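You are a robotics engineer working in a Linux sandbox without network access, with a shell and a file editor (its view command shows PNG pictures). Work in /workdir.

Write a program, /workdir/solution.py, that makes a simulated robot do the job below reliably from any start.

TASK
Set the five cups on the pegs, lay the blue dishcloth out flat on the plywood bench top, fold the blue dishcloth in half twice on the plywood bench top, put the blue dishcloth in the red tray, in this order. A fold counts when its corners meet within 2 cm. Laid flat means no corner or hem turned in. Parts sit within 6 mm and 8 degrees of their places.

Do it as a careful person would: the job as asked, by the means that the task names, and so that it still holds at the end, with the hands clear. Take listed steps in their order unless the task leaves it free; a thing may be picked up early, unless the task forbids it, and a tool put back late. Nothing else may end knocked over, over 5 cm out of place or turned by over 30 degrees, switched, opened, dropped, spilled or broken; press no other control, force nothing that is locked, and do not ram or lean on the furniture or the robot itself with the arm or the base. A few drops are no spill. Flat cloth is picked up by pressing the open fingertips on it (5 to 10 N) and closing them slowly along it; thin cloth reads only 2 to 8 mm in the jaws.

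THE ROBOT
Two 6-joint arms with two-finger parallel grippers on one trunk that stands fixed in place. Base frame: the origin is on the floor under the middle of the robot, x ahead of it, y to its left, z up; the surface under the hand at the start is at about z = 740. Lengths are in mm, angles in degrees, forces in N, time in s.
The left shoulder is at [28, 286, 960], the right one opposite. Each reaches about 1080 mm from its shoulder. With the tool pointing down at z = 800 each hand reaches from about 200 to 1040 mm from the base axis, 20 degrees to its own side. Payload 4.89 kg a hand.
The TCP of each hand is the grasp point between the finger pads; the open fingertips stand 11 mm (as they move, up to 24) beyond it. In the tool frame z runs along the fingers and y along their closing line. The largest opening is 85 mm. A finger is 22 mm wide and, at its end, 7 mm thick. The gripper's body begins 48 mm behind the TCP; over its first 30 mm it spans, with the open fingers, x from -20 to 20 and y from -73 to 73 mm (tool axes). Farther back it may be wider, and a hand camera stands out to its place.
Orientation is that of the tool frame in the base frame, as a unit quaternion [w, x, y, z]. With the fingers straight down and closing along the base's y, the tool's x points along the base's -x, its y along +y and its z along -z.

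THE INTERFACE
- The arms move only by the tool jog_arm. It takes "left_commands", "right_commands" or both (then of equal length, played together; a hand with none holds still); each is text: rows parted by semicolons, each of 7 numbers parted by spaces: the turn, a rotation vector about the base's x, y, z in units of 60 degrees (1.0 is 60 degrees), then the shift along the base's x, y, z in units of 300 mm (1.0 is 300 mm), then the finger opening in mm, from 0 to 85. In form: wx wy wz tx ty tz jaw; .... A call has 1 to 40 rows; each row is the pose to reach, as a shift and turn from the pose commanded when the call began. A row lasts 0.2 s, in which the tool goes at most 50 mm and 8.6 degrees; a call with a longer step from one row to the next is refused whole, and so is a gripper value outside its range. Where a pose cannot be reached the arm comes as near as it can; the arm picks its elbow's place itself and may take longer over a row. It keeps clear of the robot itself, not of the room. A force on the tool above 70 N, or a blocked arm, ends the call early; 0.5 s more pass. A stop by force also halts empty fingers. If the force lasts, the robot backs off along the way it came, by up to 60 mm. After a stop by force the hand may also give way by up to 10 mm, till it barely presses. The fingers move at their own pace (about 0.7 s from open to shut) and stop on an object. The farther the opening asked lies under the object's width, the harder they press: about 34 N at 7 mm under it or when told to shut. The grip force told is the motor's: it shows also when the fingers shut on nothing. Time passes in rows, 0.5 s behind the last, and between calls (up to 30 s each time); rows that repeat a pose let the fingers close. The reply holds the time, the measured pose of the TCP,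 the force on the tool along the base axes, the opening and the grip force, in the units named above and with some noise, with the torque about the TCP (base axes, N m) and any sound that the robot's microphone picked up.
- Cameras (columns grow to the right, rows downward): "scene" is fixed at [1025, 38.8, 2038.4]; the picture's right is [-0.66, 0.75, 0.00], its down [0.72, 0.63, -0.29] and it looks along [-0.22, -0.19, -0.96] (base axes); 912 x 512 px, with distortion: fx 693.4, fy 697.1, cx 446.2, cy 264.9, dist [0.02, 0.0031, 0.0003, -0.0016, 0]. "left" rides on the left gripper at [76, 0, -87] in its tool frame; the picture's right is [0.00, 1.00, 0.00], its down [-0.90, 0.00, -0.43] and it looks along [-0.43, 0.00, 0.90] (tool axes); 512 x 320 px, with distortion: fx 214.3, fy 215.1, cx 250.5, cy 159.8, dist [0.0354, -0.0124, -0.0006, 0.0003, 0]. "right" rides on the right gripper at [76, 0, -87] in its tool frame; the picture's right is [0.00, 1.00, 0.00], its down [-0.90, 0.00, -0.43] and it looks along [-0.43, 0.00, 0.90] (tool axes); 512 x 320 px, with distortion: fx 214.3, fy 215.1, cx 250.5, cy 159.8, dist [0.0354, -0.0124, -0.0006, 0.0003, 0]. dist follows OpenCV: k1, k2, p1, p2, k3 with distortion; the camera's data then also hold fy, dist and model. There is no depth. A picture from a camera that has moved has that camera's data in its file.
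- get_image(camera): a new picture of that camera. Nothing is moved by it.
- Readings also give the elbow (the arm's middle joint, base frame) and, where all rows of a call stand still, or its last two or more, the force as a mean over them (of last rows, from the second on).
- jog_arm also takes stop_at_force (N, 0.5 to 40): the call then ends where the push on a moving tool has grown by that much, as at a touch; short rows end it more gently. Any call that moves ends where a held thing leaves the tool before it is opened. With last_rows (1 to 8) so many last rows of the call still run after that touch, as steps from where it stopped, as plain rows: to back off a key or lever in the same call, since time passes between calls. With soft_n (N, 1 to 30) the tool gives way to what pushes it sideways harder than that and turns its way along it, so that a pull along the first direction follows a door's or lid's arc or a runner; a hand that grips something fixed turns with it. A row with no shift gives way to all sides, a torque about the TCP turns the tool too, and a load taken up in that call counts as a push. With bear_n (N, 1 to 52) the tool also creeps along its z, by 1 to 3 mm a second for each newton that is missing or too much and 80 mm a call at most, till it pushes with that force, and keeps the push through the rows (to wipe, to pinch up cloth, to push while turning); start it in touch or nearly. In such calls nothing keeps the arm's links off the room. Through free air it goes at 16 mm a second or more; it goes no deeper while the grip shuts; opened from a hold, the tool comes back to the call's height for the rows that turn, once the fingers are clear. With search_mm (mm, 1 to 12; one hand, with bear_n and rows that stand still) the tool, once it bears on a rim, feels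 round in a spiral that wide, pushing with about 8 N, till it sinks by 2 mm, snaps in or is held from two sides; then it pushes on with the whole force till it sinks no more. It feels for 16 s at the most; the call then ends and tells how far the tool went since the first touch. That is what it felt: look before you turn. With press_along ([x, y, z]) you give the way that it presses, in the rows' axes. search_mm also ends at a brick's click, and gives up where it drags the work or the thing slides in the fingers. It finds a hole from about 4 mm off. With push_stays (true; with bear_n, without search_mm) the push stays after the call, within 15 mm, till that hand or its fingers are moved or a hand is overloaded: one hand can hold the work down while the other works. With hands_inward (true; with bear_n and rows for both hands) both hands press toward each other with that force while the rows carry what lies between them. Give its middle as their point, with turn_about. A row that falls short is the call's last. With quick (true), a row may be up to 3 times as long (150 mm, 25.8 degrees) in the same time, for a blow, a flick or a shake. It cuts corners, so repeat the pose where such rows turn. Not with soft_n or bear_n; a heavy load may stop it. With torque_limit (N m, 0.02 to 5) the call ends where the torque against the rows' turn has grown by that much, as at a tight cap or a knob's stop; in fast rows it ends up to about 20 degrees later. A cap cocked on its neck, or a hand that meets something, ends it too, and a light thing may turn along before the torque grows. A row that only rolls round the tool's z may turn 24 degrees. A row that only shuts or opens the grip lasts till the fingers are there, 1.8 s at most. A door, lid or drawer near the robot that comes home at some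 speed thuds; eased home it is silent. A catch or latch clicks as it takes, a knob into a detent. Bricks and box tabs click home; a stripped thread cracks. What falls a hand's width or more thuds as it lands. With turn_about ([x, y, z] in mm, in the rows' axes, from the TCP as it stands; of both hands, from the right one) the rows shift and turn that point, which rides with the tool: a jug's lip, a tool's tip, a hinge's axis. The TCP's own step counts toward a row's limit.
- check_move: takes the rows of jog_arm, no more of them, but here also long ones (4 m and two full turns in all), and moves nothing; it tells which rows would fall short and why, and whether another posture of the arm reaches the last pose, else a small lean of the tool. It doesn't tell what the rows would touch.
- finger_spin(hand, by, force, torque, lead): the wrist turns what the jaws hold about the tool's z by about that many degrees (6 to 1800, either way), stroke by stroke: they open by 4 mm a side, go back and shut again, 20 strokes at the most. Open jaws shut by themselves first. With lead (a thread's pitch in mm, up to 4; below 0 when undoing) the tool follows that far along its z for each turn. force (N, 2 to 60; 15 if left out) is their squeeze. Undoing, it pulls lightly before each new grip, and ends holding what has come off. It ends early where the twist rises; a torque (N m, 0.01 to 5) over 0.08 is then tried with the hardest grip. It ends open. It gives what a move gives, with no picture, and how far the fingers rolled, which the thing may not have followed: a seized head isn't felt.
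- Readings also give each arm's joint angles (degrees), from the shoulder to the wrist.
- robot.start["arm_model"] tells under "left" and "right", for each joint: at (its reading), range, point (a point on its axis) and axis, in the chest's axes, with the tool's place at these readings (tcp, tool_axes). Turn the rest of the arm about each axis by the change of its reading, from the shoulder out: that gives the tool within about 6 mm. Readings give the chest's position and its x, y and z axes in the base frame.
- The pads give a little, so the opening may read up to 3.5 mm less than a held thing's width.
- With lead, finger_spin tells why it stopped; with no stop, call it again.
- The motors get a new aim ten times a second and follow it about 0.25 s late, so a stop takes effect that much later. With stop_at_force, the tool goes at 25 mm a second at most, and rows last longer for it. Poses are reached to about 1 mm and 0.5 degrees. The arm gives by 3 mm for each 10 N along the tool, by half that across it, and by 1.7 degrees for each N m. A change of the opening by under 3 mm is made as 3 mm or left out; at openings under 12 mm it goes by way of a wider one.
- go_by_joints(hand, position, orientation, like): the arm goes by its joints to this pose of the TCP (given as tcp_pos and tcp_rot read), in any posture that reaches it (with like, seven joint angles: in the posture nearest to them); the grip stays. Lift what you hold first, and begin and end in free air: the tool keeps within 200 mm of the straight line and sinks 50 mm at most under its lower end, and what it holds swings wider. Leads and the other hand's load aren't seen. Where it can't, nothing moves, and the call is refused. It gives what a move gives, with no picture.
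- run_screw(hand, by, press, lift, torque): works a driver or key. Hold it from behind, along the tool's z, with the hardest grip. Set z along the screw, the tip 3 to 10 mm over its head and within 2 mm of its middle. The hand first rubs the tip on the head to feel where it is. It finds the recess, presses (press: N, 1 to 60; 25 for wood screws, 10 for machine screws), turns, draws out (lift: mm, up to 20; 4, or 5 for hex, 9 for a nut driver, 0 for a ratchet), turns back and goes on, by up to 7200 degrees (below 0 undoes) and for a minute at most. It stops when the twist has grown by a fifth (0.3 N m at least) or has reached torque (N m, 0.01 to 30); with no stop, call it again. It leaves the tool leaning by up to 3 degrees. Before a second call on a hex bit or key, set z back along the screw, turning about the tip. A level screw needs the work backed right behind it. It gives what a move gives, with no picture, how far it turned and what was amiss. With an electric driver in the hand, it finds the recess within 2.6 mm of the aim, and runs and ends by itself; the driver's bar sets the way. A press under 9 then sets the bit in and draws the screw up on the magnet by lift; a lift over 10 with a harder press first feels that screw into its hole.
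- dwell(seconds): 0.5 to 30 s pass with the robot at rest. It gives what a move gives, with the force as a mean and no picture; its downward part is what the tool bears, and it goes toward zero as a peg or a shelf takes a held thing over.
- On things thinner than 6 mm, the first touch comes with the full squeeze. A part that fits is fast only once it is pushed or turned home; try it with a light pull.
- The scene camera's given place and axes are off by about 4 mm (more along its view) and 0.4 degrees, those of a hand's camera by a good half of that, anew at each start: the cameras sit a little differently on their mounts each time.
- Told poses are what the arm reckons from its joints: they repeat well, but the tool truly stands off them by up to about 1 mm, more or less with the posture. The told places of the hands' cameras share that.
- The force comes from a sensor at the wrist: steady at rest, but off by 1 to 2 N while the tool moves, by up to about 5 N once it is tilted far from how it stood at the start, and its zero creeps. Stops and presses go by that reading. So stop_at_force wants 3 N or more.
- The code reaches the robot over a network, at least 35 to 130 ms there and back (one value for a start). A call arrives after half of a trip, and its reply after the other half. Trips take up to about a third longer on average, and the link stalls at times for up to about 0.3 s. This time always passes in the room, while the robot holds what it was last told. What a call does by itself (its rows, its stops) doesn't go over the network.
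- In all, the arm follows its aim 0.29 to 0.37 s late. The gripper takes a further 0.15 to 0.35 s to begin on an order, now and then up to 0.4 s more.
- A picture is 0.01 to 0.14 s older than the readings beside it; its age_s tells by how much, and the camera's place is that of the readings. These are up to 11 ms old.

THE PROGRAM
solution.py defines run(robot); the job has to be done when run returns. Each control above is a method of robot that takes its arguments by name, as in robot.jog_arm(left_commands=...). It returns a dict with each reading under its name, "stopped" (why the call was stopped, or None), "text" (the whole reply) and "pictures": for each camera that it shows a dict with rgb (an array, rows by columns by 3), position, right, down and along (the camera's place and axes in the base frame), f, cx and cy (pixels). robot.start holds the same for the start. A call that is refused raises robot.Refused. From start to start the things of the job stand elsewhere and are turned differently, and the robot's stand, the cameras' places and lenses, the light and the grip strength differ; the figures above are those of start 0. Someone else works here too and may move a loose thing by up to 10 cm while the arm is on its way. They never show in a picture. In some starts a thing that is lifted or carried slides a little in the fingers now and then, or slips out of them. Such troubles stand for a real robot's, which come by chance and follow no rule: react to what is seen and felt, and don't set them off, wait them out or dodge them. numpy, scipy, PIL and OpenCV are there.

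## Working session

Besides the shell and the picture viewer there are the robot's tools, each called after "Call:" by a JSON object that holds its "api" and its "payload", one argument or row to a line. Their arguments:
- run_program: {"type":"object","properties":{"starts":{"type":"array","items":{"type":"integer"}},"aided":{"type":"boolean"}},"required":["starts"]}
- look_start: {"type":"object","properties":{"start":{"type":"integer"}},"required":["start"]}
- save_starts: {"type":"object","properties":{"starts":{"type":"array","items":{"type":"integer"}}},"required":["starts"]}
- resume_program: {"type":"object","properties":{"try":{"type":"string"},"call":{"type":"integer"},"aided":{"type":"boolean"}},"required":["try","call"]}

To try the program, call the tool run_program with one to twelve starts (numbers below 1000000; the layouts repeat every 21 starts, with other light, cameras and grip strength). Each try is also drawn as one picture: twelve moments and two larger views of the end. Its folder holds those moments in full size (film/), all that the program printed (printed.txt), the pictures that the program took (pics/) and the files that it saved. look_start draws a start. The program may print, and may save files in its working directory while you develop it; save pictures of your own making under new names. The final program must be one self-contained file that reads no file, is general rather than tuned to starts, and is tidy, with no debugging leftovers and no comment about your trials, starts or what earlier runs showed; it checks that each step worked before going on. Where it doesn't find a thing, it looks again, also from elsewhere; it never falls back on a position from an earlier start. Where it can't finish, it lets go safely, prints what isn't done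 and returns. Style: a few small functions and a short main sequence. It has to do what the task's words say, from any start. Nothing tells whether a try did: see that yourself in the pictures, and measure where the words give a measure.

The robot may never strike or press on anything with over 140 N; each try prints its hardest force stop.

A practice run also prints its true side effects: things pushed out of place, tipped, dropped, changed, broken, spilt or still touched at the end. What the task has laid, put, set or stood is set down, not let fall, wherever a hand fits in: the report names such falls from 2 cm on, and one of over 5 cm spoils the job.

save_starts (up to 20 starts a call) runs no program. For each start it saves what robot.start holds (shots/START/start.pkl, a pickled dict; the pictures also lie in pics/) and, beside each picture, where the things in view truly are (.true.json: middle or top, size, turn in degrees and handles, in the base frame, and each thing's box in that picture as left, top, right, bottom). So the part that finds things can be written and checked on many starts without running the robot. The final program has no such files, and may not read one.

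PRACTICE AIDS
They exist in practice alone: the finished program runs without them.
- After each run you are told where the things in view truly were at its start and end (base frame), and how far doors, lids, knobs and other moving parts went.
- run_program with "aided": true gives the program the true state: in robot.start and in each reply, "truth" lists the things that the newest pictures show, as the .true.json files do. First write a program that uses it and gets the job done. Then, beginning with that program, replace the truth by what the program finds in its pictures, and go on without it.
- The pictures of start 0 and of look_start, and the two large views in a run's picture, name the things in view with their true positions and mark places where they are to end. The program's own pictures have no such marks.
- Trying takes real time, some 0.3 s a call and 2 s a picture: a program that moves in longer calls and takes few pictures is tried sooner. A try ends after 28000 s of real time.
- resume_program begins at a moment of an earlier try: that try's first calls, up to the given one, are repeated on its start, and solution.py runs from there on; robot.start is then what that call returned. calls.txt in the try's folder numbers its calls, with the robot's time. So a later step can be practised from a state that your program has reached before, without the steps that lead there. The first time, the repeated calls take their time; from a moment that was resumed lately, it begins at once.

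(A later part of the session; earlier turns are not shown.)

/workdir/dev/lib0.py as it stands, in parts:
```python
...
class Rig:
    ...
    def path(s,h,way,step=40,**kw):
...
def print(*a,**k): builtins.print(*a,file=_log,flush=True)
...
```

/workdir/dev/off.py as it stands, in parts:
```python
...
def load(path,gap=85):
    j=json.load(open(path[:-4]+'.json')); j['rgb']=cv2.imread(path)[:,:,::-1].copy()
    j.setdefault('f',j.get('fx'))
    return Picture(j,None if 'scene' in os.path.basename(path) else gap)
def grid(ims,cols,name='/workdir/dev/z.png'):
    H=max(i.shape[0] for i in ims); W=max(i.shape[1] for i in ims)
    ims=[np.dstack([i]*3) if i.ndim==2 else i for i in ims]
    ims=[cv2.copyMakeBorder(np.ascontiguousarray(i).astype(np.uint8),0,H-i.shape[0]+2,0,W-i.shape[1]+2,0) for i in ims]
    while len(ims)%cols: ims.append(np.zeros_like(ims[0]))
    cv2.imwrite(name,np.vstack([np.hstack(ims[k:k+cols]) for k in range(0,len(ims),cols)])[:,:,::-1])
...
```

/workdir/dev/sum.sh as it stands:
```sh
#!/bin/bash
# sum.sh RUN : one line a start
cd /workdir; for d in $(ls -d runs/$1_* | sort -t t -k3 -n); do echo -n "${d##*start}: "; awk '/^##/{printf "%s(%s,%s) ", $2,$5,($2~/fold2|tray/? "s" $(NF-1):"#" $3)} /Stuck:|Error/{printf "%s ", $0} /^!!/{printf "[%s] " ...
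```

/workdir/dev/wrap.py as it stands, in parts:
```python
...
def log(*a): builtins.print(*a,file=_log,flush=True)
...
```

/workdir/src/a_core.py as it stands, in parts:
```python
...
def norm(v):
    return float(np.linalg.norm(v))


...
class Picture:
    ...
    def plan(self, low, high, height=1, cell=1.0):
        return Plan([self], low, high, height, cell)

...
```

Call:
{"api": "run_program", "payload": {
  "starts": [4,8,9,11,14,15],
  "aided": true
}}

```text
start 4: the program ran to its end; ended at 712 s after 334 calls; force stops 0; side effects: none; picture: runs/047_start4/film.png
truly, at the start (base frame, mm): cup drainer middle [718.0, -106.0, 761.0], turned -90.0 degrees; green dosing cup middle [689.0, 96.0, 760.0], turned 87.0 degrees; green dosing cup middle [638.0, -96.0, 760.0], turned -94.0 degrees; green dosing cup middle [619.0, -10.0, 760.0], turned 152.0 degrees; green dosing cup middle [650.0, -184.0, 760.0], turned -176.0 degrees; green dosing cup middle [648.0, -367.0, 760.0], turned 86.0 degrees; blue dishcloth middle [888.0, -305.0, 758.0], its own corners [[865.0, -251.0, 741.0], [816.0, -388.0, 742.0], [846.0, -371.0, 742.0], [993.0, -279.0, 741.0]], 29% lying open; plywood bench top top [888.0, -337.0, 740.0], turned -90.0 degrees; cloth tray top [896.0, -95.0, 744.0], turned -90.0 degrees; purple tip cap middle [663.0, 187.0, 748.0], turned 180.0 degrees; white squeeze bottle middle [748.0, 90.0, 778.0], turned -82.0 degrees; black tip cap middle [663.0, 242.0, 748.0], turned 180.0 degrees; pink nozzle middle [728.0, 177.0, 757.0], turned 180.0 degrees; white nozzle middle [728.0, 239.0, 757.0], turned 180.0 degrees; white tip cap middle [663.0, 297.0, 748.0], turned 180.0 degrees; purple squeeze bottle middle [838.0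, 90.0, 778.0], turned -101.0 degrees
truly, at the end (base frame, mm): cup drainer middle [718.0, -106.0, 761.0], turned -90.0 degrees; green dosing cup middle [718.0, 5.0, 772.0], turned 146.0 degrees; green dosing cup middle [719.0, -106.0, 772.0], turned -35.0 degrees; green dosing cup middle [719.0, -51.0, 772.0], turned 152.0 degrees; green dosing cup middle [718.0, -160.0, 772.0], turned -136.0 degrees; green dosing cup middle [719.0, -215.0, 772.0], turned 86.0 degrees; blue dishcloth middle [889.0, -86.0, 749.0], its own corners [[817.0, -146.0, 759.0], [812.0, -148.0, 745.0], [813.0, -156.0, 746.0], [812.0, -146.0, 751.0]], 26% lying open; plywood bench top top [888.0, -337.0, 740.0], turned -90.0 degrees; cloth tray top [896.0, -95.0, 744.0], turned -90.0 degrees; black tip cap middle [663.0, 242.0, 748.0], turned 180.0 degrees; purple tip cap middle [663.0, 187.0, 748.0], turned 180.0 degrees; white tip cap middle [663.0, 297.0, 748.0], turned 180.0 degrees; pink tip cap middle [663.0, 352.0, 748.0], turned 180.0 degrees; white nozzle middle [728.0, 239.0, 757.0], turned 180.0 degrees; pink nozzle middle [728.0, 177.0, 757.0], turned 180.0 degrees; black nozzle middle [728.0, 301.0, 757.0], turned 180.0 degrees

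start 8: the program ran to its end; ended at 1115 s after 511 calls; force stops 0; side effects: none; picture: runs/047_start8/film.png
truly, at the start (base frame, mm): cup drainer middle [726.0, -123.0, 761.0], turned -92.0 degrees; green dosing cup middle [625.0, 111.0, 760.0], turned 136.0 degrees; green dosing cup middle [634.0, -73.0, 760.0], turned 176.0 degrees; green dosing cup middle [626.0, -328.0, 760.0], turned -110.0 degrees; green dosing cup middle [688.0, -403.0, 760.0], turned 103.0 degrees; green dosing cup middle [649.0, 14.0, 760.0], turned -111.0 degrees; blue dishcloth middle [841.0, -367.0, 761.0], its own corners [[804.0, -311.0, 741.0], [785.0, -432.0, 763.0], [799.0, -430.0, 777.0], [941.0, -324.0, 741.0]], 27% lying open; plywood bench top top [888.0, -336.0, 740.0], turned -90.0 degrees; cloth tray top [896.0, -95.0, 744.0], turned -90.0 degrees; purple tip cap middle [663.0, 187.0, 748.0], turned -180.0 degrees; white squeeze bottle middle [748.0, 90.0, 778.0], turned -82.0 degrees; black tip cap middle [663.0, 242.0, 748.0], turned -180.0 degrees; pink nozzle middle [728.0, 177.0, 757.0], turned -180.0 degrees; white nozzle middle [728.0, 239.0, 757.0], turned 180.0 degrees; white tip cap middle [663.0, 297.0, 748.0], turned -180.0 degrees; purple squeeze bottle middle [838.0, 90.0, 778.0], turned -101.0 degrees
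truly, at the end (base frame, mm): cup drainer middle [726.0, -123.0, 761.0], turned -92.0 degrees; green dosing cup middle [731.0, -13.0, 772.0], turned 136.0 degrees; green dosing cup middle [727.0, -123.0, 772.0], turned 175.0 degrees; green dosing cup middle [724.0, -230.0, 772.0], turned -10.0 degrees; green dosing cup middle [725.0, -178.0, 772.0], turned 103.0 degrees; green dosing cup middle [729.0, -70.0, 772.0], turned -51.0 degrees; blue dishcloth middle [888.0, -89.0, 748.0], its own corners [[809.0, -157.0, 749.0], [814.0, -155.0, 750.0], [818.0, -155.0, 756.0], [808.0, -151.0, 745.0]], 26% lying open; plywood bench top top [888.0, -336.0, 740.0], turned -90.0 degrees; cloth tray top [896.0, -95.0, 744.0], turned -90.0 degrees; purple tip cap middle [663.0, 187.0, 748.0], turned -180.0 degrees; pink nozzle middle [728.0, 177.0, 757.0], turned -180.0 degrees; white squeeze bottle middle [748.0, 90.0, 778.0], turned -82.0 degrees; yellow t-shirt middle [744.0, -785.0, 764.0], its own corners (two of the hem, then the upper outer ends) [[737.0, -755.0, 741.0], [725.0, -777.0, 741.0], [768.0, -834.0, 741.0], [664.0, -768.0, 747.0]], the middle of its top edge [805.0, -784.0, 750.0], 23% lying open; purple squeeze bottle middle [838.0, 90.0, 778.0], turned -101.0 degrees; bottle caddy middle [860.0, 270.0, 756.0], turned -90.0 degrees

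start 9: the program ran to its end; ended at 697 s after 311 calls; force stops 0; side effects: none; picture: runs/047_start9/film.png
truly, at the start (base frame, mm): cup drainer middle [724.0, -110.0, 761.0], turned -84.0 degrees; green dosing cup middle [672.0, 99.0, 760.0], turned 24.0 degrees; green dosing cup middle [628.0, -147.0, 760.0], turned -166.0 degrees; green dosing cup middle [623.0, -215.0, 760.0], turned 166.0 degrees; green dosing cup middle [705.0, -452.0, 760.0], turned -85.0 degrees; green dosing cup middle [658.0, -326.0, 760.0], turned -159.0 degrees; blue dishcloth middle [904.0, -316.0, 759.0], its own corners [[858.0, -259.0, 741.0], [827.0, -387.0, 750.0], [909.0, -411.0, 741.0], [985.0, -247.0, 741.0]], 32% lying open; plywood bench top top [888.0, -336.0, 740.0], turned -90.0 degrees; cloth tray top [896.0, -95.0, 744.0], turned -90.0 degrees; purple tip cap middle [663.0, 187.0, 748.0], turned -180.0 degrees; white squeeze bottle middle [748.0, 90.0, 778.0], turned -82.0 degrees; pink nozzle middle [728.0, 177.0, 757.0], turned -180.0 degrees; black tip cap middle [663.0, 242.0, 748.0], turned -180.0 degrees; white nozzle middle [728.0, 239.0, 757.0], turned 180.0 degrees; white tip cap middle [663.0, 297.0, 748.0], turned -180.0 degrees; purple squeeze bottle middle [838.0, 90.0, 778.0], turned -101.0 degrees
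truly, at the end (base frame, mm): cup drainer middle [724.0, -110.0, 761.0], turned -84.0 degrees; green dosing cup middle [710.0, 1.0, 772.0], turned 64.0 degrees; green dosing cup middle [716.0, -57.0, 772.0], turned -165.0 degrees; green dosing cup middle [722.0, -111.0, 772.0], turned 168.0 degrees; green dosing cup middle [729.0, -166.0, 772.0], turned -85.0 degrees; green dosing cup middle [735.0, -220.0, 772.0], turned -67.0 degrees; blue dishcloth middle [888.0, -88.0, 748.0], its own corners [[819.0, -157.0, 752.0], [815.0, -158.0, 751.0], [811.0, -155.0, 749.0], [809.0, -149.0, 745.0]], 26% lying open; plywood bench top top [888.0, -336.0, 740.0], turned -90.0 degrees; cloth tray top [896.0, -95.0, 744.0], turned -90.0 degrees; black tip cap middle [663.0, 242.0, 748.0], turned -180.0 degrees; purple tip cap middle [663.0, 187.0, 748.0], turned -180.0 degrees; white tip cap middle [663.0, 297.0, 748.0], turned -180.0 degrees; pink tip cap middle [663.0, 352.0, 748.0], turned -180.0 degrees; white nozzle middle [728.0, 239.0, 757.0], turned 180.0 degrees; pink nozzle middle [728.0, 177.0, 757.0], turned -180.0 degrees; black nozzle middle [728.0, 301.0, 757.0], turned 180.0 degrees

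start 11: the program ran to its end; ended at 691 s after 309 calls; force stops 0; side effects: none; picture: runs/047_start11/film.png
truly, at the start (base frame, mm): cup drainer middle [723.0, -130.0, 761.0], turned -90.0 degrees; green dosing cup middle [637.0, -48.0, 760.0], turned 104.0 degrees; green dosing cup middle [650.0, -347.0, 760.0], turned 88.0 degrees; green dosing cup middle [669.0, 100.0, 760.0], turned -167.0 degrees; green dosing cup middle [646.0, -171.0, 760.0], turned 178.0 degrees; green dosing cup middle [731.0, -373.0, 760.0], turned 113.0 degrees; blue dishcloth middle [908.0, -380.0, 761.0], its own corners [[873.0, -304.0, 741.0], [842.0, -419.0, 761.0], [870.0, -431.0, 767.0], [1010.0, -368.0, 741.0]], 24% lying open; plywood bench top top [888.0, -336.0, 740.0], turned -90.0 degrees; cloth tray top [896.0, -95.0, 744.0], turned -90.0 degrees; white squeeze bottle middle [748.0, 90.0, 778.0], turned -82.0 degrees; purple tip cap middle [663.0, 187.0, 748.0], turned -180.0 degrees; pink nozzle middle [728.0, 177.0, 757.0], turned -180.0 degrees; purple squeeze bottle middle [838.0, 90.0, 778.0], turned -101.0 degrees; black tip cap middle [663.0, 242.0, 748.0], turned -180.0 degrees; white nozzle middle [728.0, 239.0, 757.0], turned 180.0 degrees; red tray middle [896.0, -95.0, 752.0], turned -90.0 degrees
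truly, at the end (base frame, mm): cup drainer middle [723.0, -130.0, 761.0], turned -90.0 degrees; green dosing cup middle [725.0, -77.0, 772.0], turned 153.0 degrees; green dosing cup middle [725.0, -240.0, 772.0], turned 136.0 degrees; green dosing cup middle [725.0, -21.0, 772.0], turned -166.0 degrees; green dosing cup middle [725.0, -188.0, 772.0], turned -108.0 degrees; green dosing cup middle [725.0, -132.0, 772.0], turned 112.0 degrees; blue dishcloth middle [887.0, -102.0, 748.0], its own corners [[823.0, -174.0, 754.0], [821.0, -175.0, 752.0], [815.0, -177.0, 749.0], [815.0, -172.0, 745.0]], 27% lying open; plywood bench top top [888.0, -336.0, 740.0], turned -90.0 degrees; cloth tray top [896.0, -95.0, 744.0], turned -90.0 degrees; black tip cap middle [663.0, 242.0, 748.0], turned -180.0 degrees; purple tip cap middle [663.0, 187.0, 748.0], turned -180.0 degrees; white tip cap middle [663.0, 297.0, 748.0], turned -180.0 degrees; pink tip cap middle [663.0, 352.0, 748.0], turned -180.0 degrees; white nozzle middle [728.0, 239.0, 757.0], turned 180.0 degrees; pink nozzle middle [728.0, 177.0, 757.0], turned -180.0 degrees; black nozzle middle [728.0, 301.0, 757.0], turned 180.0 degrees

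start 14: the program ran to its end; ended at 832 s after 382 calls; force stops 0; side effects: none; picture: runs/047_start14/film.png
truly, at the start (base frame, mm): cup drainer middle [723.0, -99.0, 761.0], turned -92.0 degrees; green dosing cup middle [780.0, 202.0, 760.0], turned -180.0 degrees; green dosing cup middle [640.0, -15.0, 760.0], turned 157.0 degrees; green dosing cup middle [636.0, -117.0, 760.0], turned 170.0 degrees; green dosing cup middle [638.0, -197.0, 760.0], turned -165.0 degrees; green dosing cup middle [663.0, -283.0, 760.0], turned -143.0 degrees; blue dishcloth middle [929.0, -295.0, 758.0], its own corners [[879.0, -240.0, 741.0], [873.0, -370.0, 742.0], [950.0, -396.0, 741.0], [980.0, -167.0, 741.0]], 34% lying open; plywood bench top top [888.0, -286.0, 740.0], turned -90.0 degrees; cloth tray top [896.0, -45.0, 744.0], turned -90.0 degrees; white squeeze bottle middle [748.0, 140.0, 778.0], turned -82.0 degrees; purple tip cap middle [663.0, 237.0, 748.0], turned -180.0 degrees; pink nozzle middle [728.0, 227.0, 757.0], turned -180.0 degrees; purple squeeze bottle middle [838.0, 140.0, 778.0], turned -101.0 degrees; black tip cap middle [663.0, 292.0, 748.0], turned -180.0 degrees; white nozzle middle [728.0, 289.0, 757.0], turned 180.0 degrees; white tip cap middle [663.0, 347.0, 748.0], turned -180.0 degrees
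truly, at the end (base frame, mm): cup drainer middle [723.0, -99.0, 761.0], turned -92.0 degrees; green dosing cup middle [729.0, 13.0, 772.0], turned 105.0 degrees; green dosing cup middle [726.0, -45.0, 772.0], turned -153.0 degrees; green dosing cup middle [722.0, -154.0, 772.0], turned 166.0 degrees; green dosing cup middle [719.0, -209.0, 772.0], turned 84.0 degrees; green dosing cup middle [724.0, -98.0, 772.0], turned -142.0 degrees; blue dishcloth middle [888.0, -39.0, 748.0], its own corners [[819.0, -108.0, 755.0], [814.0, -113.0, 749.0], [816.0, -114.0, 747.0], [820.0, -100.0, 754.0]], 26% lying open; plywood bench top top [888.0, -286.0, 740.0], turned -90.0 degrees; cloth tray top [896.0, -45.0, 744.0], turned -90.0 degrees; purple tip cap middle [663.0, 237.0, 748.0], turned -180.0 degrees; black tip cap middle [663.0, 292.0, 748.0], turned -180.0 degrees; white tip cap middle [663.0, 347.0, 748.0], turned -180.0 degrees; pink nozzle middle [728.0, 227.0, 757.0], turned -180.0 degrees; white nozzle middle [728.0, 289.0, 757.0], turned 180.0 degrees; pink tip cap middle [663.0, 402.0, 748.0], turned -180.0 degrees; white squeeze bottle middle [749.0, 136.0, 778.0], turned -84.0 degrees

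start 15: the program ran to its end; ended at 745 s after 364 calls; force stops 0; side effects: none; picture: runs/047_start15/film.png
truly, at the start (base frame, mm): cup drainer middle [730.0, -165.0, 761.0], turned -91.0 degrees; green dosing cup middle [640.0, -52.0, 760.0], turned -171.0 degrees; green dosing cup middle [639.0, -127.0, 760.0], turned -127.0 degrees; green dosing cup middle [615.0, 20.0, 760.0], turned -140.0 degrees; green dosing cup middle [632.0, -257.0, 760.0], turned 152.0 degrees; green dosing cup middle [630.0, -323.0, 760.0], turned -175.0 degrees; blue dishcloth middle [829.0, -372.0, 757.0], its own corners [[808.0, -311.0, 741.0], [763.0, -423.0, 755.0], [806.0, -451.0, 741.0], [923.0, -382.0, 741.0]], 30% lying open; plywood bench top top [888.0, -336.0, 740.0], turned -90.0 degrees; cloth tray top [896.0, -95.0, 744.0], turned -90.0 degrees; white squeeze bottle middle [748.0, 90.0, 778.0], turned -82.0 degrees; purple tip cap middle [663.0, 187.0, 748.0], turned -180.0 degrees; pink nozzle middle [728.0, 177.0, 757.0], turned -180.0 degrees; black tip cap middle [663.0, 242.0, 748.0], turned -180.0 degrees; purple squeeze bottle middle [838.0, 90.0, 778.0], turned -101.0 degrees; white nozzle middle [728.0, 239.0, 757.0], turned 180.0 degrees; yellow t-shirt middle [744.0, -785.0, 764.0], its own corners (two of the hem, then the upper outer ends) [[737.0, -755.0, 741.0], [725.0, -777.0, 741.0], [768.0, -834.0, 741.0], [664.0, -768.0, 747.0]], the middle of its top edge [805.0, -784.0, 750.0], 23% lying open
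truly, at the end (base frame, mm): cup drainer middle [731.0, -165.0, 761.0], turned -91.0 degrees; green dosing cup middle [731.0, -110.0, 772.0], turned -170.0 degrees; green dosing cup middle [731.0, -166.0, 772.0], turned -128.0 degrees; green dosing cup middle [733.0, -55.0, 772.0], turned -138.0 degrees; green dosing cup middle [729.0, -276.0, 772.0], turned -119.0 degrees; green dosing cup middle [729.0, -221.0, 772.0], turned -175.0 degrees; blue dishcloth middle [890.0, -88.0, 748.0], its own corners [[809.0, -153.0, 751.0], [809.0, -149.0, 745.0], [817.0, -148.0, 754.0], [815.0, -150.0, 752.0]], 26% lying open; plywood bench top top [888.0, -336.0, 740.0], turned -90.0 degrees; cloth tray top [896.0, -95.0, 744.0], turned -90.0 degrees; black tip cap middle [663.0, 242.0, 748.0], turned -180.0 degrees; purple tip cap middle [663.0, 187.0, 748.0], turned -180.0 degrees; white tip cap middle [663.0, 297.0, 748.0], turned -180.0 degrees; pink tip cap middle [663.0, 352.0, 748.0], turned -180.0 degrees; white nozzle middle [728.0, 239.0, 757.0], turned 180.0 degrees; pink nozzle middle [728.0, 177.0, 757.0], turned -180.0 degrees; black nozzle middle [728.0, 301.0, 757.0], turned 180.0 degrees
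```

```bash
cd /workdir; dev/sum.sh 047
```

```text
4: near(0.34,#107) near(0.43,#158) left(0.56,#185) brush(0.98,#212) flat(0.98,#230) fold1(0.51,#257) swung(0.52,#269) fold2(0.27,s19) tray(0.26,s16) t=712
8: near(0.29,#120) near(0.36,#153) left(0.65,#212) brush(0.95,#247) left(0.91,#263) face(0.91,#298) face(0.95,#331) left(0.95,#364) brush(0.97,#391) flat(0.98,#407) fold1(0.51,#434) swung(0.5,#446) fold2(0.27,s12) tray(0.26,s15) t=1114
9: near(0.32,#120) left(0.46,#149) left(0.78,#168) brush(0.98,#195) flat(0.98,#213) fold1(0.51,#240) swung(0.52,#252) fold2(0.26,s15) tray(0.26,s14) t=697
11: near(0.26,#130) left(0.6,#157) left(0.75,#176) brush(0.97,#195) flat(0.98,#211) fold1(0.51,#238) swung(0.51,#250) fold2(0.26,s10) tray(0.27,s12) t=690
14: [moved white squeeze bottle [748.0, 140.0, 778.0] [749.0, 136.0, 778.0]] near(0.35,#124) near(0.35,#138) left(0.48,#167) left(0.79,#194) left(0.72,#208) left(0.83,#235) brush(0.94,#262) flat(0.96,#278) fold1(0.51,#305) swung(0.5,#317) fold2(0.27,s18) tray(0.26,s16) t=831
15: near(0.52,#190) face(0.8,#217) brush(0.99,#250) flat(1.0,#266) fold1(0.51,#293) swung(0.51,#305) fold2(0.27,s12) tray(0.26,s12) t=744
```

```bash
cd /workdir; grep -h "^bottom\|^size" runs/047_start{4,8,14,15}/log.txt | cut -c1-45 | paste - - - - - | sed 's/  */ /g; s/bottom/B/g; s/size/S/g; s/\[\[[0-9,-]*//g'; grep -v "^  [jp]" runs/047_start15/log.txt | head -14 | cut -c1-60 | tr '\n' ';'; echo; grep -c "left the tool" runs/047_start*/log.txt | tr '\n' ' '; grep -B1 -A8 -m1 "^cup \[ *7[78]" runs/047_start14/log.txt | cut -c1-100
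cat > dev/z.py <<'E'
import sys; sys.path.insert(0,'/workdir/dev'); from off import *
ims=[]
for s in (5,7,17):
    p=load(glob.glob(f'/workdir/shots/{s}/pics/*scene.png')[0]); ims.append(up(p.plan((560,-800),(1120,200),5,2).rgb))
for f in sorted(glob.glob('/workdir/runs/047_start14/pics/*_left.png'))[:3]:
    p=load(f)
    if p.eye[1]>150: ims.append(p.rgb); print(f)
grid(ims,4)
E
python3 dev/z.py
```

```text
B [ 600.5 -299.4] [ 589.5 -588.4] 	S [151.5 307.9] 1.0	B [ 623.5 -285.4] [ 630.5 -432.4] 	S [151.6 159.1] 1.07	S [154.8 168.4] 1.14
B [ 593.2 -276.2] [ 592.2 -562.2] 	S [151.2 322.8] 1.0	B [ 626.2 -294.2] [ 627.2 -442.2] 	S [148.5 156. ] 1.05	S [155.6 158.7] 1.1
B [ 606.8 -251.1] [ 594.8 -542.1] 	S [151.9 312.3] 0.99	B [ 633.8 -241.3] [ 616.8 -386.3] 	S [149.2 153.9] 1.04	S [151.5 157.5] 1.09
B [ 595.1 -344.1] [ 611.1 -630.1] 	S [147.3 306.1] 0.98	B [ 631.1 -317.5] [ 622.1 -460.5] 	S [150.7 153.6] 1.04	S [155. 156.7] 1.08
cup [ 632.5 -256.6] [ 0.  0. -1.];cup [615.1  20.1] [ 0.  0. -1.];cup [639.5 -52.8] [ 0.  0. -1.];cup [ 639.3 -127.4] [ 0.  0. -1.];cup [ 633.4 -252.2] [1. 0. 0.];cup [ 629.9 -323.1] [ 0.  0. -1.];cup [ 616.9 -259.3] [ 0.  0. -1.];edge 580.4 578.1;lane -320.91864732974193 n 163;## near 190 open 0.52 top 35 sides [219 169 180 204] short [;## face 217 open 0.8 top 33 sides [292 239 264 227] short [ ;corners [ 558.8 -322.9  560.4 -617.7] bite [10.3  9.3] [[735;nipped 2.1 1.5 [[735,-575,2],[559,-618,9],[559,-323,9],[745,;## brush 250 open 0.99 top 11 sides [291 288 290 288] short ;
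runs/047_start11/log.txt:1 runs/047_start14/log.txt:2 runs/047_start15/log.txt:0 runs/047_start4/log.txt:0 runs/047_start8/log.txt:0 runs/047_start9/log.txt:0   p21 left
cup [781.7 200.9] [ 0.  0. -1.]
  j22 t=38 l [781.9, 200.4, 820.5] gap=58.5 g=0.0 F=[-0.3, 0.0, -0.3] 
  j23 t=41 l [781.7, 201.1, 777.1] gap=58.5 g=0.1 F=[-0.7, 0.3, 1.0] 
  j24 t=43 l [781.7, 201.1, 777.2] gap=35.2 g=22.8 F=[-0.4, 0.0, 0.3] 
  j25 t=44 l [781.7, 201.1, 863.6] gap=35.2 g=23.0 F=[-0.1, 0.7, -0.6] 
  j26 t=47 l [727.9, 9.6, 838.5] gap=34.9 g=22.1 F=[-0.3, 0.4, -0.2] 
  j27 t=51 l [728.5, 9.4, 792.2] gap=36.7 g=28.5 F=[-0.4, 0.6, -0.4] stopped in row 14 (left hand): 
  j28 t=52 l [728.5, 9.4, 792.2] gap=49.6 g=0.1 F=[-0.1, 0.4, -0.1] 
  j29 t=53 l [728.5, 9.4, 852.6] gap=49.6 g=0.1 F=[-0.6, 0.4, -0.3] 
/workdir/runs/047_start14/pics/026_left.png
```

View /workdir/dev/z.png

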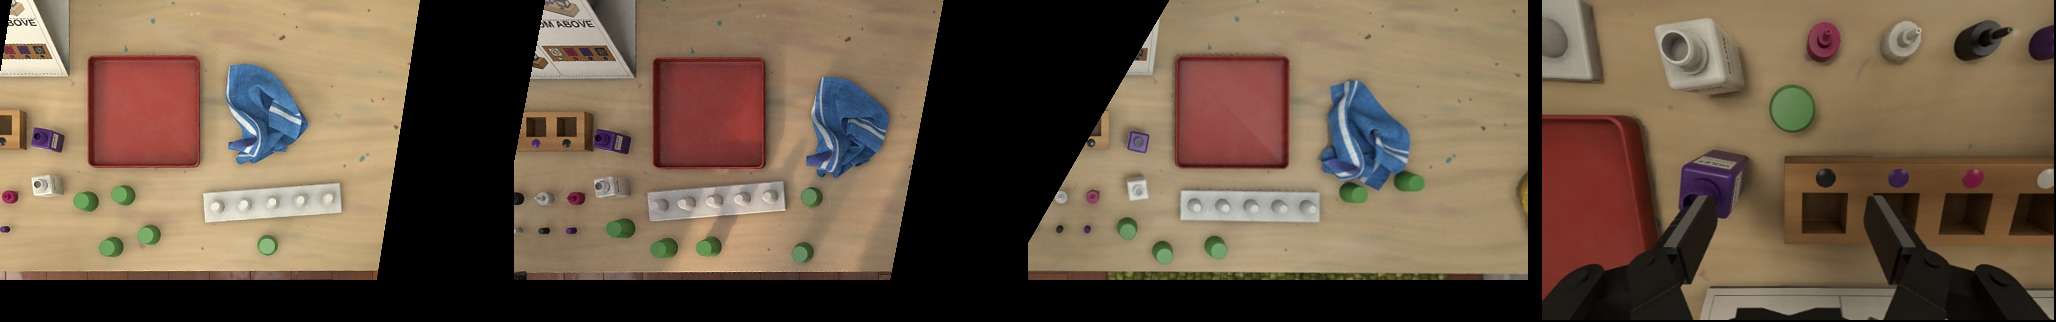

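```bash
cd /workdir; cat > dev/fs.py <<'E'
import sys,glob,re,json,numpy as np,itertools
for run in sys.argv[1:]:
  for d in sorted(glob.glob(f'/workdir/runs/{run}_*')):
    out=[]
    for l in open(d+'/log.txt'):
        m=re.match(r'## (fold1|fold2|tray) .*sides \[(.*?)\] short \[(.*?)\] area (\S+) span (\d+) (.*)',l)
        if m:
            C=np.array(json.loads(m[6]),float)
            if m[1]=='fold1': e=min(max(np.linalg.norm(C[a]-C[b]),np.linalg.norm(C[c]-C[e])) for a,b,c,e in((0,1,2,3),(0,3,1,2)))
            else: e=int(m[5])
            out.append(f"{m[1][-1]}:{','.join(m[2].split())} s{max(map(int,m[3].split()))} a{m[4][1:]} E{e:.0f}")
    if out: print(d.split('/')[-1].replace('_start','_'),' | '.join(out))
E
python3 dev/fs.py 043 044 045 047
```

```text
043_0 1:293,141,301,145 s5 a.52 E6 | 2:151,154,147,147 s4 a.27 E15 | y:152,155,155,153 s3 a.29 E17
044_1 1:285,142,297,140 s3 a.50 E13 | 2:145,153,147,149 s6 a.27 E13 | y:145,156,149,153 s7 a.27 E13
044_2 1:290,143,298,143 s4 a.51 E14 | 2:178,158,135,160 s30 a.28 E21 | y:159,171,146,155 s8 a.30 E23
044_3 1:293,116,295,133 s3 a.46 E39
045_12 1:294,148,297,142 s7 a.53 E20 | 2:158,151,145,143 s7 a.27 E16 | y:159,155,153,150 s8 a.29 E20
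045_13 1:294,140,304,147 s2 a.53 E6 | 2:154,146,149,146 s3 a.27 E7 | y:155,152,151,149 s4 a.28 E9
045_6 1:290,144,302,145 s1 a.52 E8 | 2:156,151,147,149 s5 a.27 E18 | y:153,147,153,151 s4 a.28 E15
047_11 1:290,142,293,144 s4 a.50 E12 | 2:149,147,141,147 s4 a.26 E10 | y:148,149,148,147 s2 a.27 E12
047_14 1:294,146,291,147 s4 a.51 E13 | 2:150,147,146,147 s7 a.26 E18 | y:150,150,150,150 s7 a.27 E16
047_15 1:291,142,293,143 s6 a.50 E10 | 2:151,146,148,145 s6 a.26 E12 | y:151,147,149,151 s5 a.27 E12
047_4 1:294,146,296,145 s5 a.52 E13 | 2:158,146,143,149 s3 a.27 E19 | y:158,149,151,152 s5 a.28 E16
047_8 1:290,144,297,145 s3 a.52 E12 | 2:150,147,145,147 s2 a.26 E12 | y:149,148,155,149 s3 a.28 E15
047_9 1:291,145,296,143 s2 a.51 E10 | 2:152,146,143,147 s6 a.26 E15 | y:153,150,148,148 s4 a.27 E14
```

```bash
cd /workdir; cat > dev/fe.py <<'E'
import sys,glob,re,json,numpy as np
def C(l): return np.array(json.loads(l[l.index('[['):].strip()),float)
f=lambda v:'('+','.join(f'{x:.0f}' for x in v)+')'
acc={}
for run in sys.argv[1:]:
  for d in sorted(glob.glob(f'/workdir/runs/{run}_*')):
    L=[l for l in open(d+'/log.txt') if re.match('bottom|held|## (fold|tray|swung)',l)]
    if len(L)<8 or not L[-1].startswith('## tray'): continue
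    b1,h1,f1,sw,b2,h2,f2,tr=map(C,L[-8:])
    top=sorted(np.argsort(-b1[:,2])[:2],key=lambda k:-b1[k,1]); bot=sorted(np.argsort(b1[:,2])[:2],key=lambda k:-b1[k,1])
    # second fold: the right end (k=1) goes far and lies below; layers from the bottom: it is turned over
    lay=[top[1],bot[1],bot[0],top[0]]
    row={'h1L':(h1[top[0]]-h1[bot[0]])[:2],'h1R':(h1[top[1]]-h1[bot[1]])[:2],'f1L':f1[top[0]]-f1[bot[0]],'f1R':f1[top[1]]-f1[bot[1]]}
    for name,c in (('f2',f2),('tr',tr)):
        for j in (1,2,3): row[f'{name}{j}']=c[lay[j]]-c[lay[0]]
    for k,v in row.items(): acc.setdefault(k,[]).append(v)
    print(d.split('/')[-1].replace('_start','_'),' '.join(f(v) for v in row.values()))
print(' '.join(k+f(np.mean(v,0))+'±'+f(np.std(v,0)) for k,v in acc.items()))
E
python3 dev/fe.py 045 047
```

```text
045_12 (6,-1) (16,2) (4,2,2) (16,-1,12) (-1,-6,6) (7,-12,8) (8,-9,10) (-2,-6,5) (8,-11,7) (13,-13,9)
045_13 (7,1) (3,4) (2,4,2) (1,1,6) (-1,0,2) (2,-4,2) (1,-4,6) (-1,0,1) (3,-4,3) (4,-4,8)
045_6 (3,-4) (7,3) (0,0,3) (3,0,7) (-7,8,2) (-7,7,10) (-4,8,16) (-6,6,2) (-4,5,9) (2,6,14)
047_11 (8,-3) (16,0) (2,1,1) (12,-2,1) (-1,-7,2) (4,-4,7) (5,-3,9) (0,-5,4) (6,-3,7) (8,-2,9)
047_14 (16,-2) (12,2) (13,1,2) (9,-3,-1) (-4,2,1) (2,4,10) (2,16,9) (-2,1,2) (3,6,8) (4,14,7)
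047_15 (14,3) (15,0) (8,4,1) (10,-1,3) (0,-6,5) (6,-2,9) (7,2,10) (0,-4,6) (6,-1,7) (8,1,9)
047_4 (10,0) (15,2) (7,2,11) (12,-1,4) (3,-9,1) (-1,0,6) (1,5,14) (1,-8,1) (0,2,6) (5,2,14)
047_8 (11,1) (15,0) (6,3,10) (10,-1,3) (2,-7,4) (4,-3,6) (4,1,12) (1,-6,4) (6,-4,5) (10,-4,11)
047_9 (14,2) (8,0) (9,4,3) (5,-2,5) (2,-7,4) (6,-10,10) (7,-4,12) (2,-6,4) (6,-9,6) (10,-8,7)
h1L(10,-0)±(4,2) h1R(12,1)±(4,1) f1L(6,2,4)±(4,1,4) f1R(9,-1,4)±(5,1,4) f21(-1,-4,3)±(3,5,2) f22(3,-3,8)±(4,6,2) f23(3,1,11)±(4,7,3) tr1(-1,-3,3)±(2,4,2) tr2(4,-2,6)±(4,5,2) tr3(7,-1,10)±(3,7,3)
```

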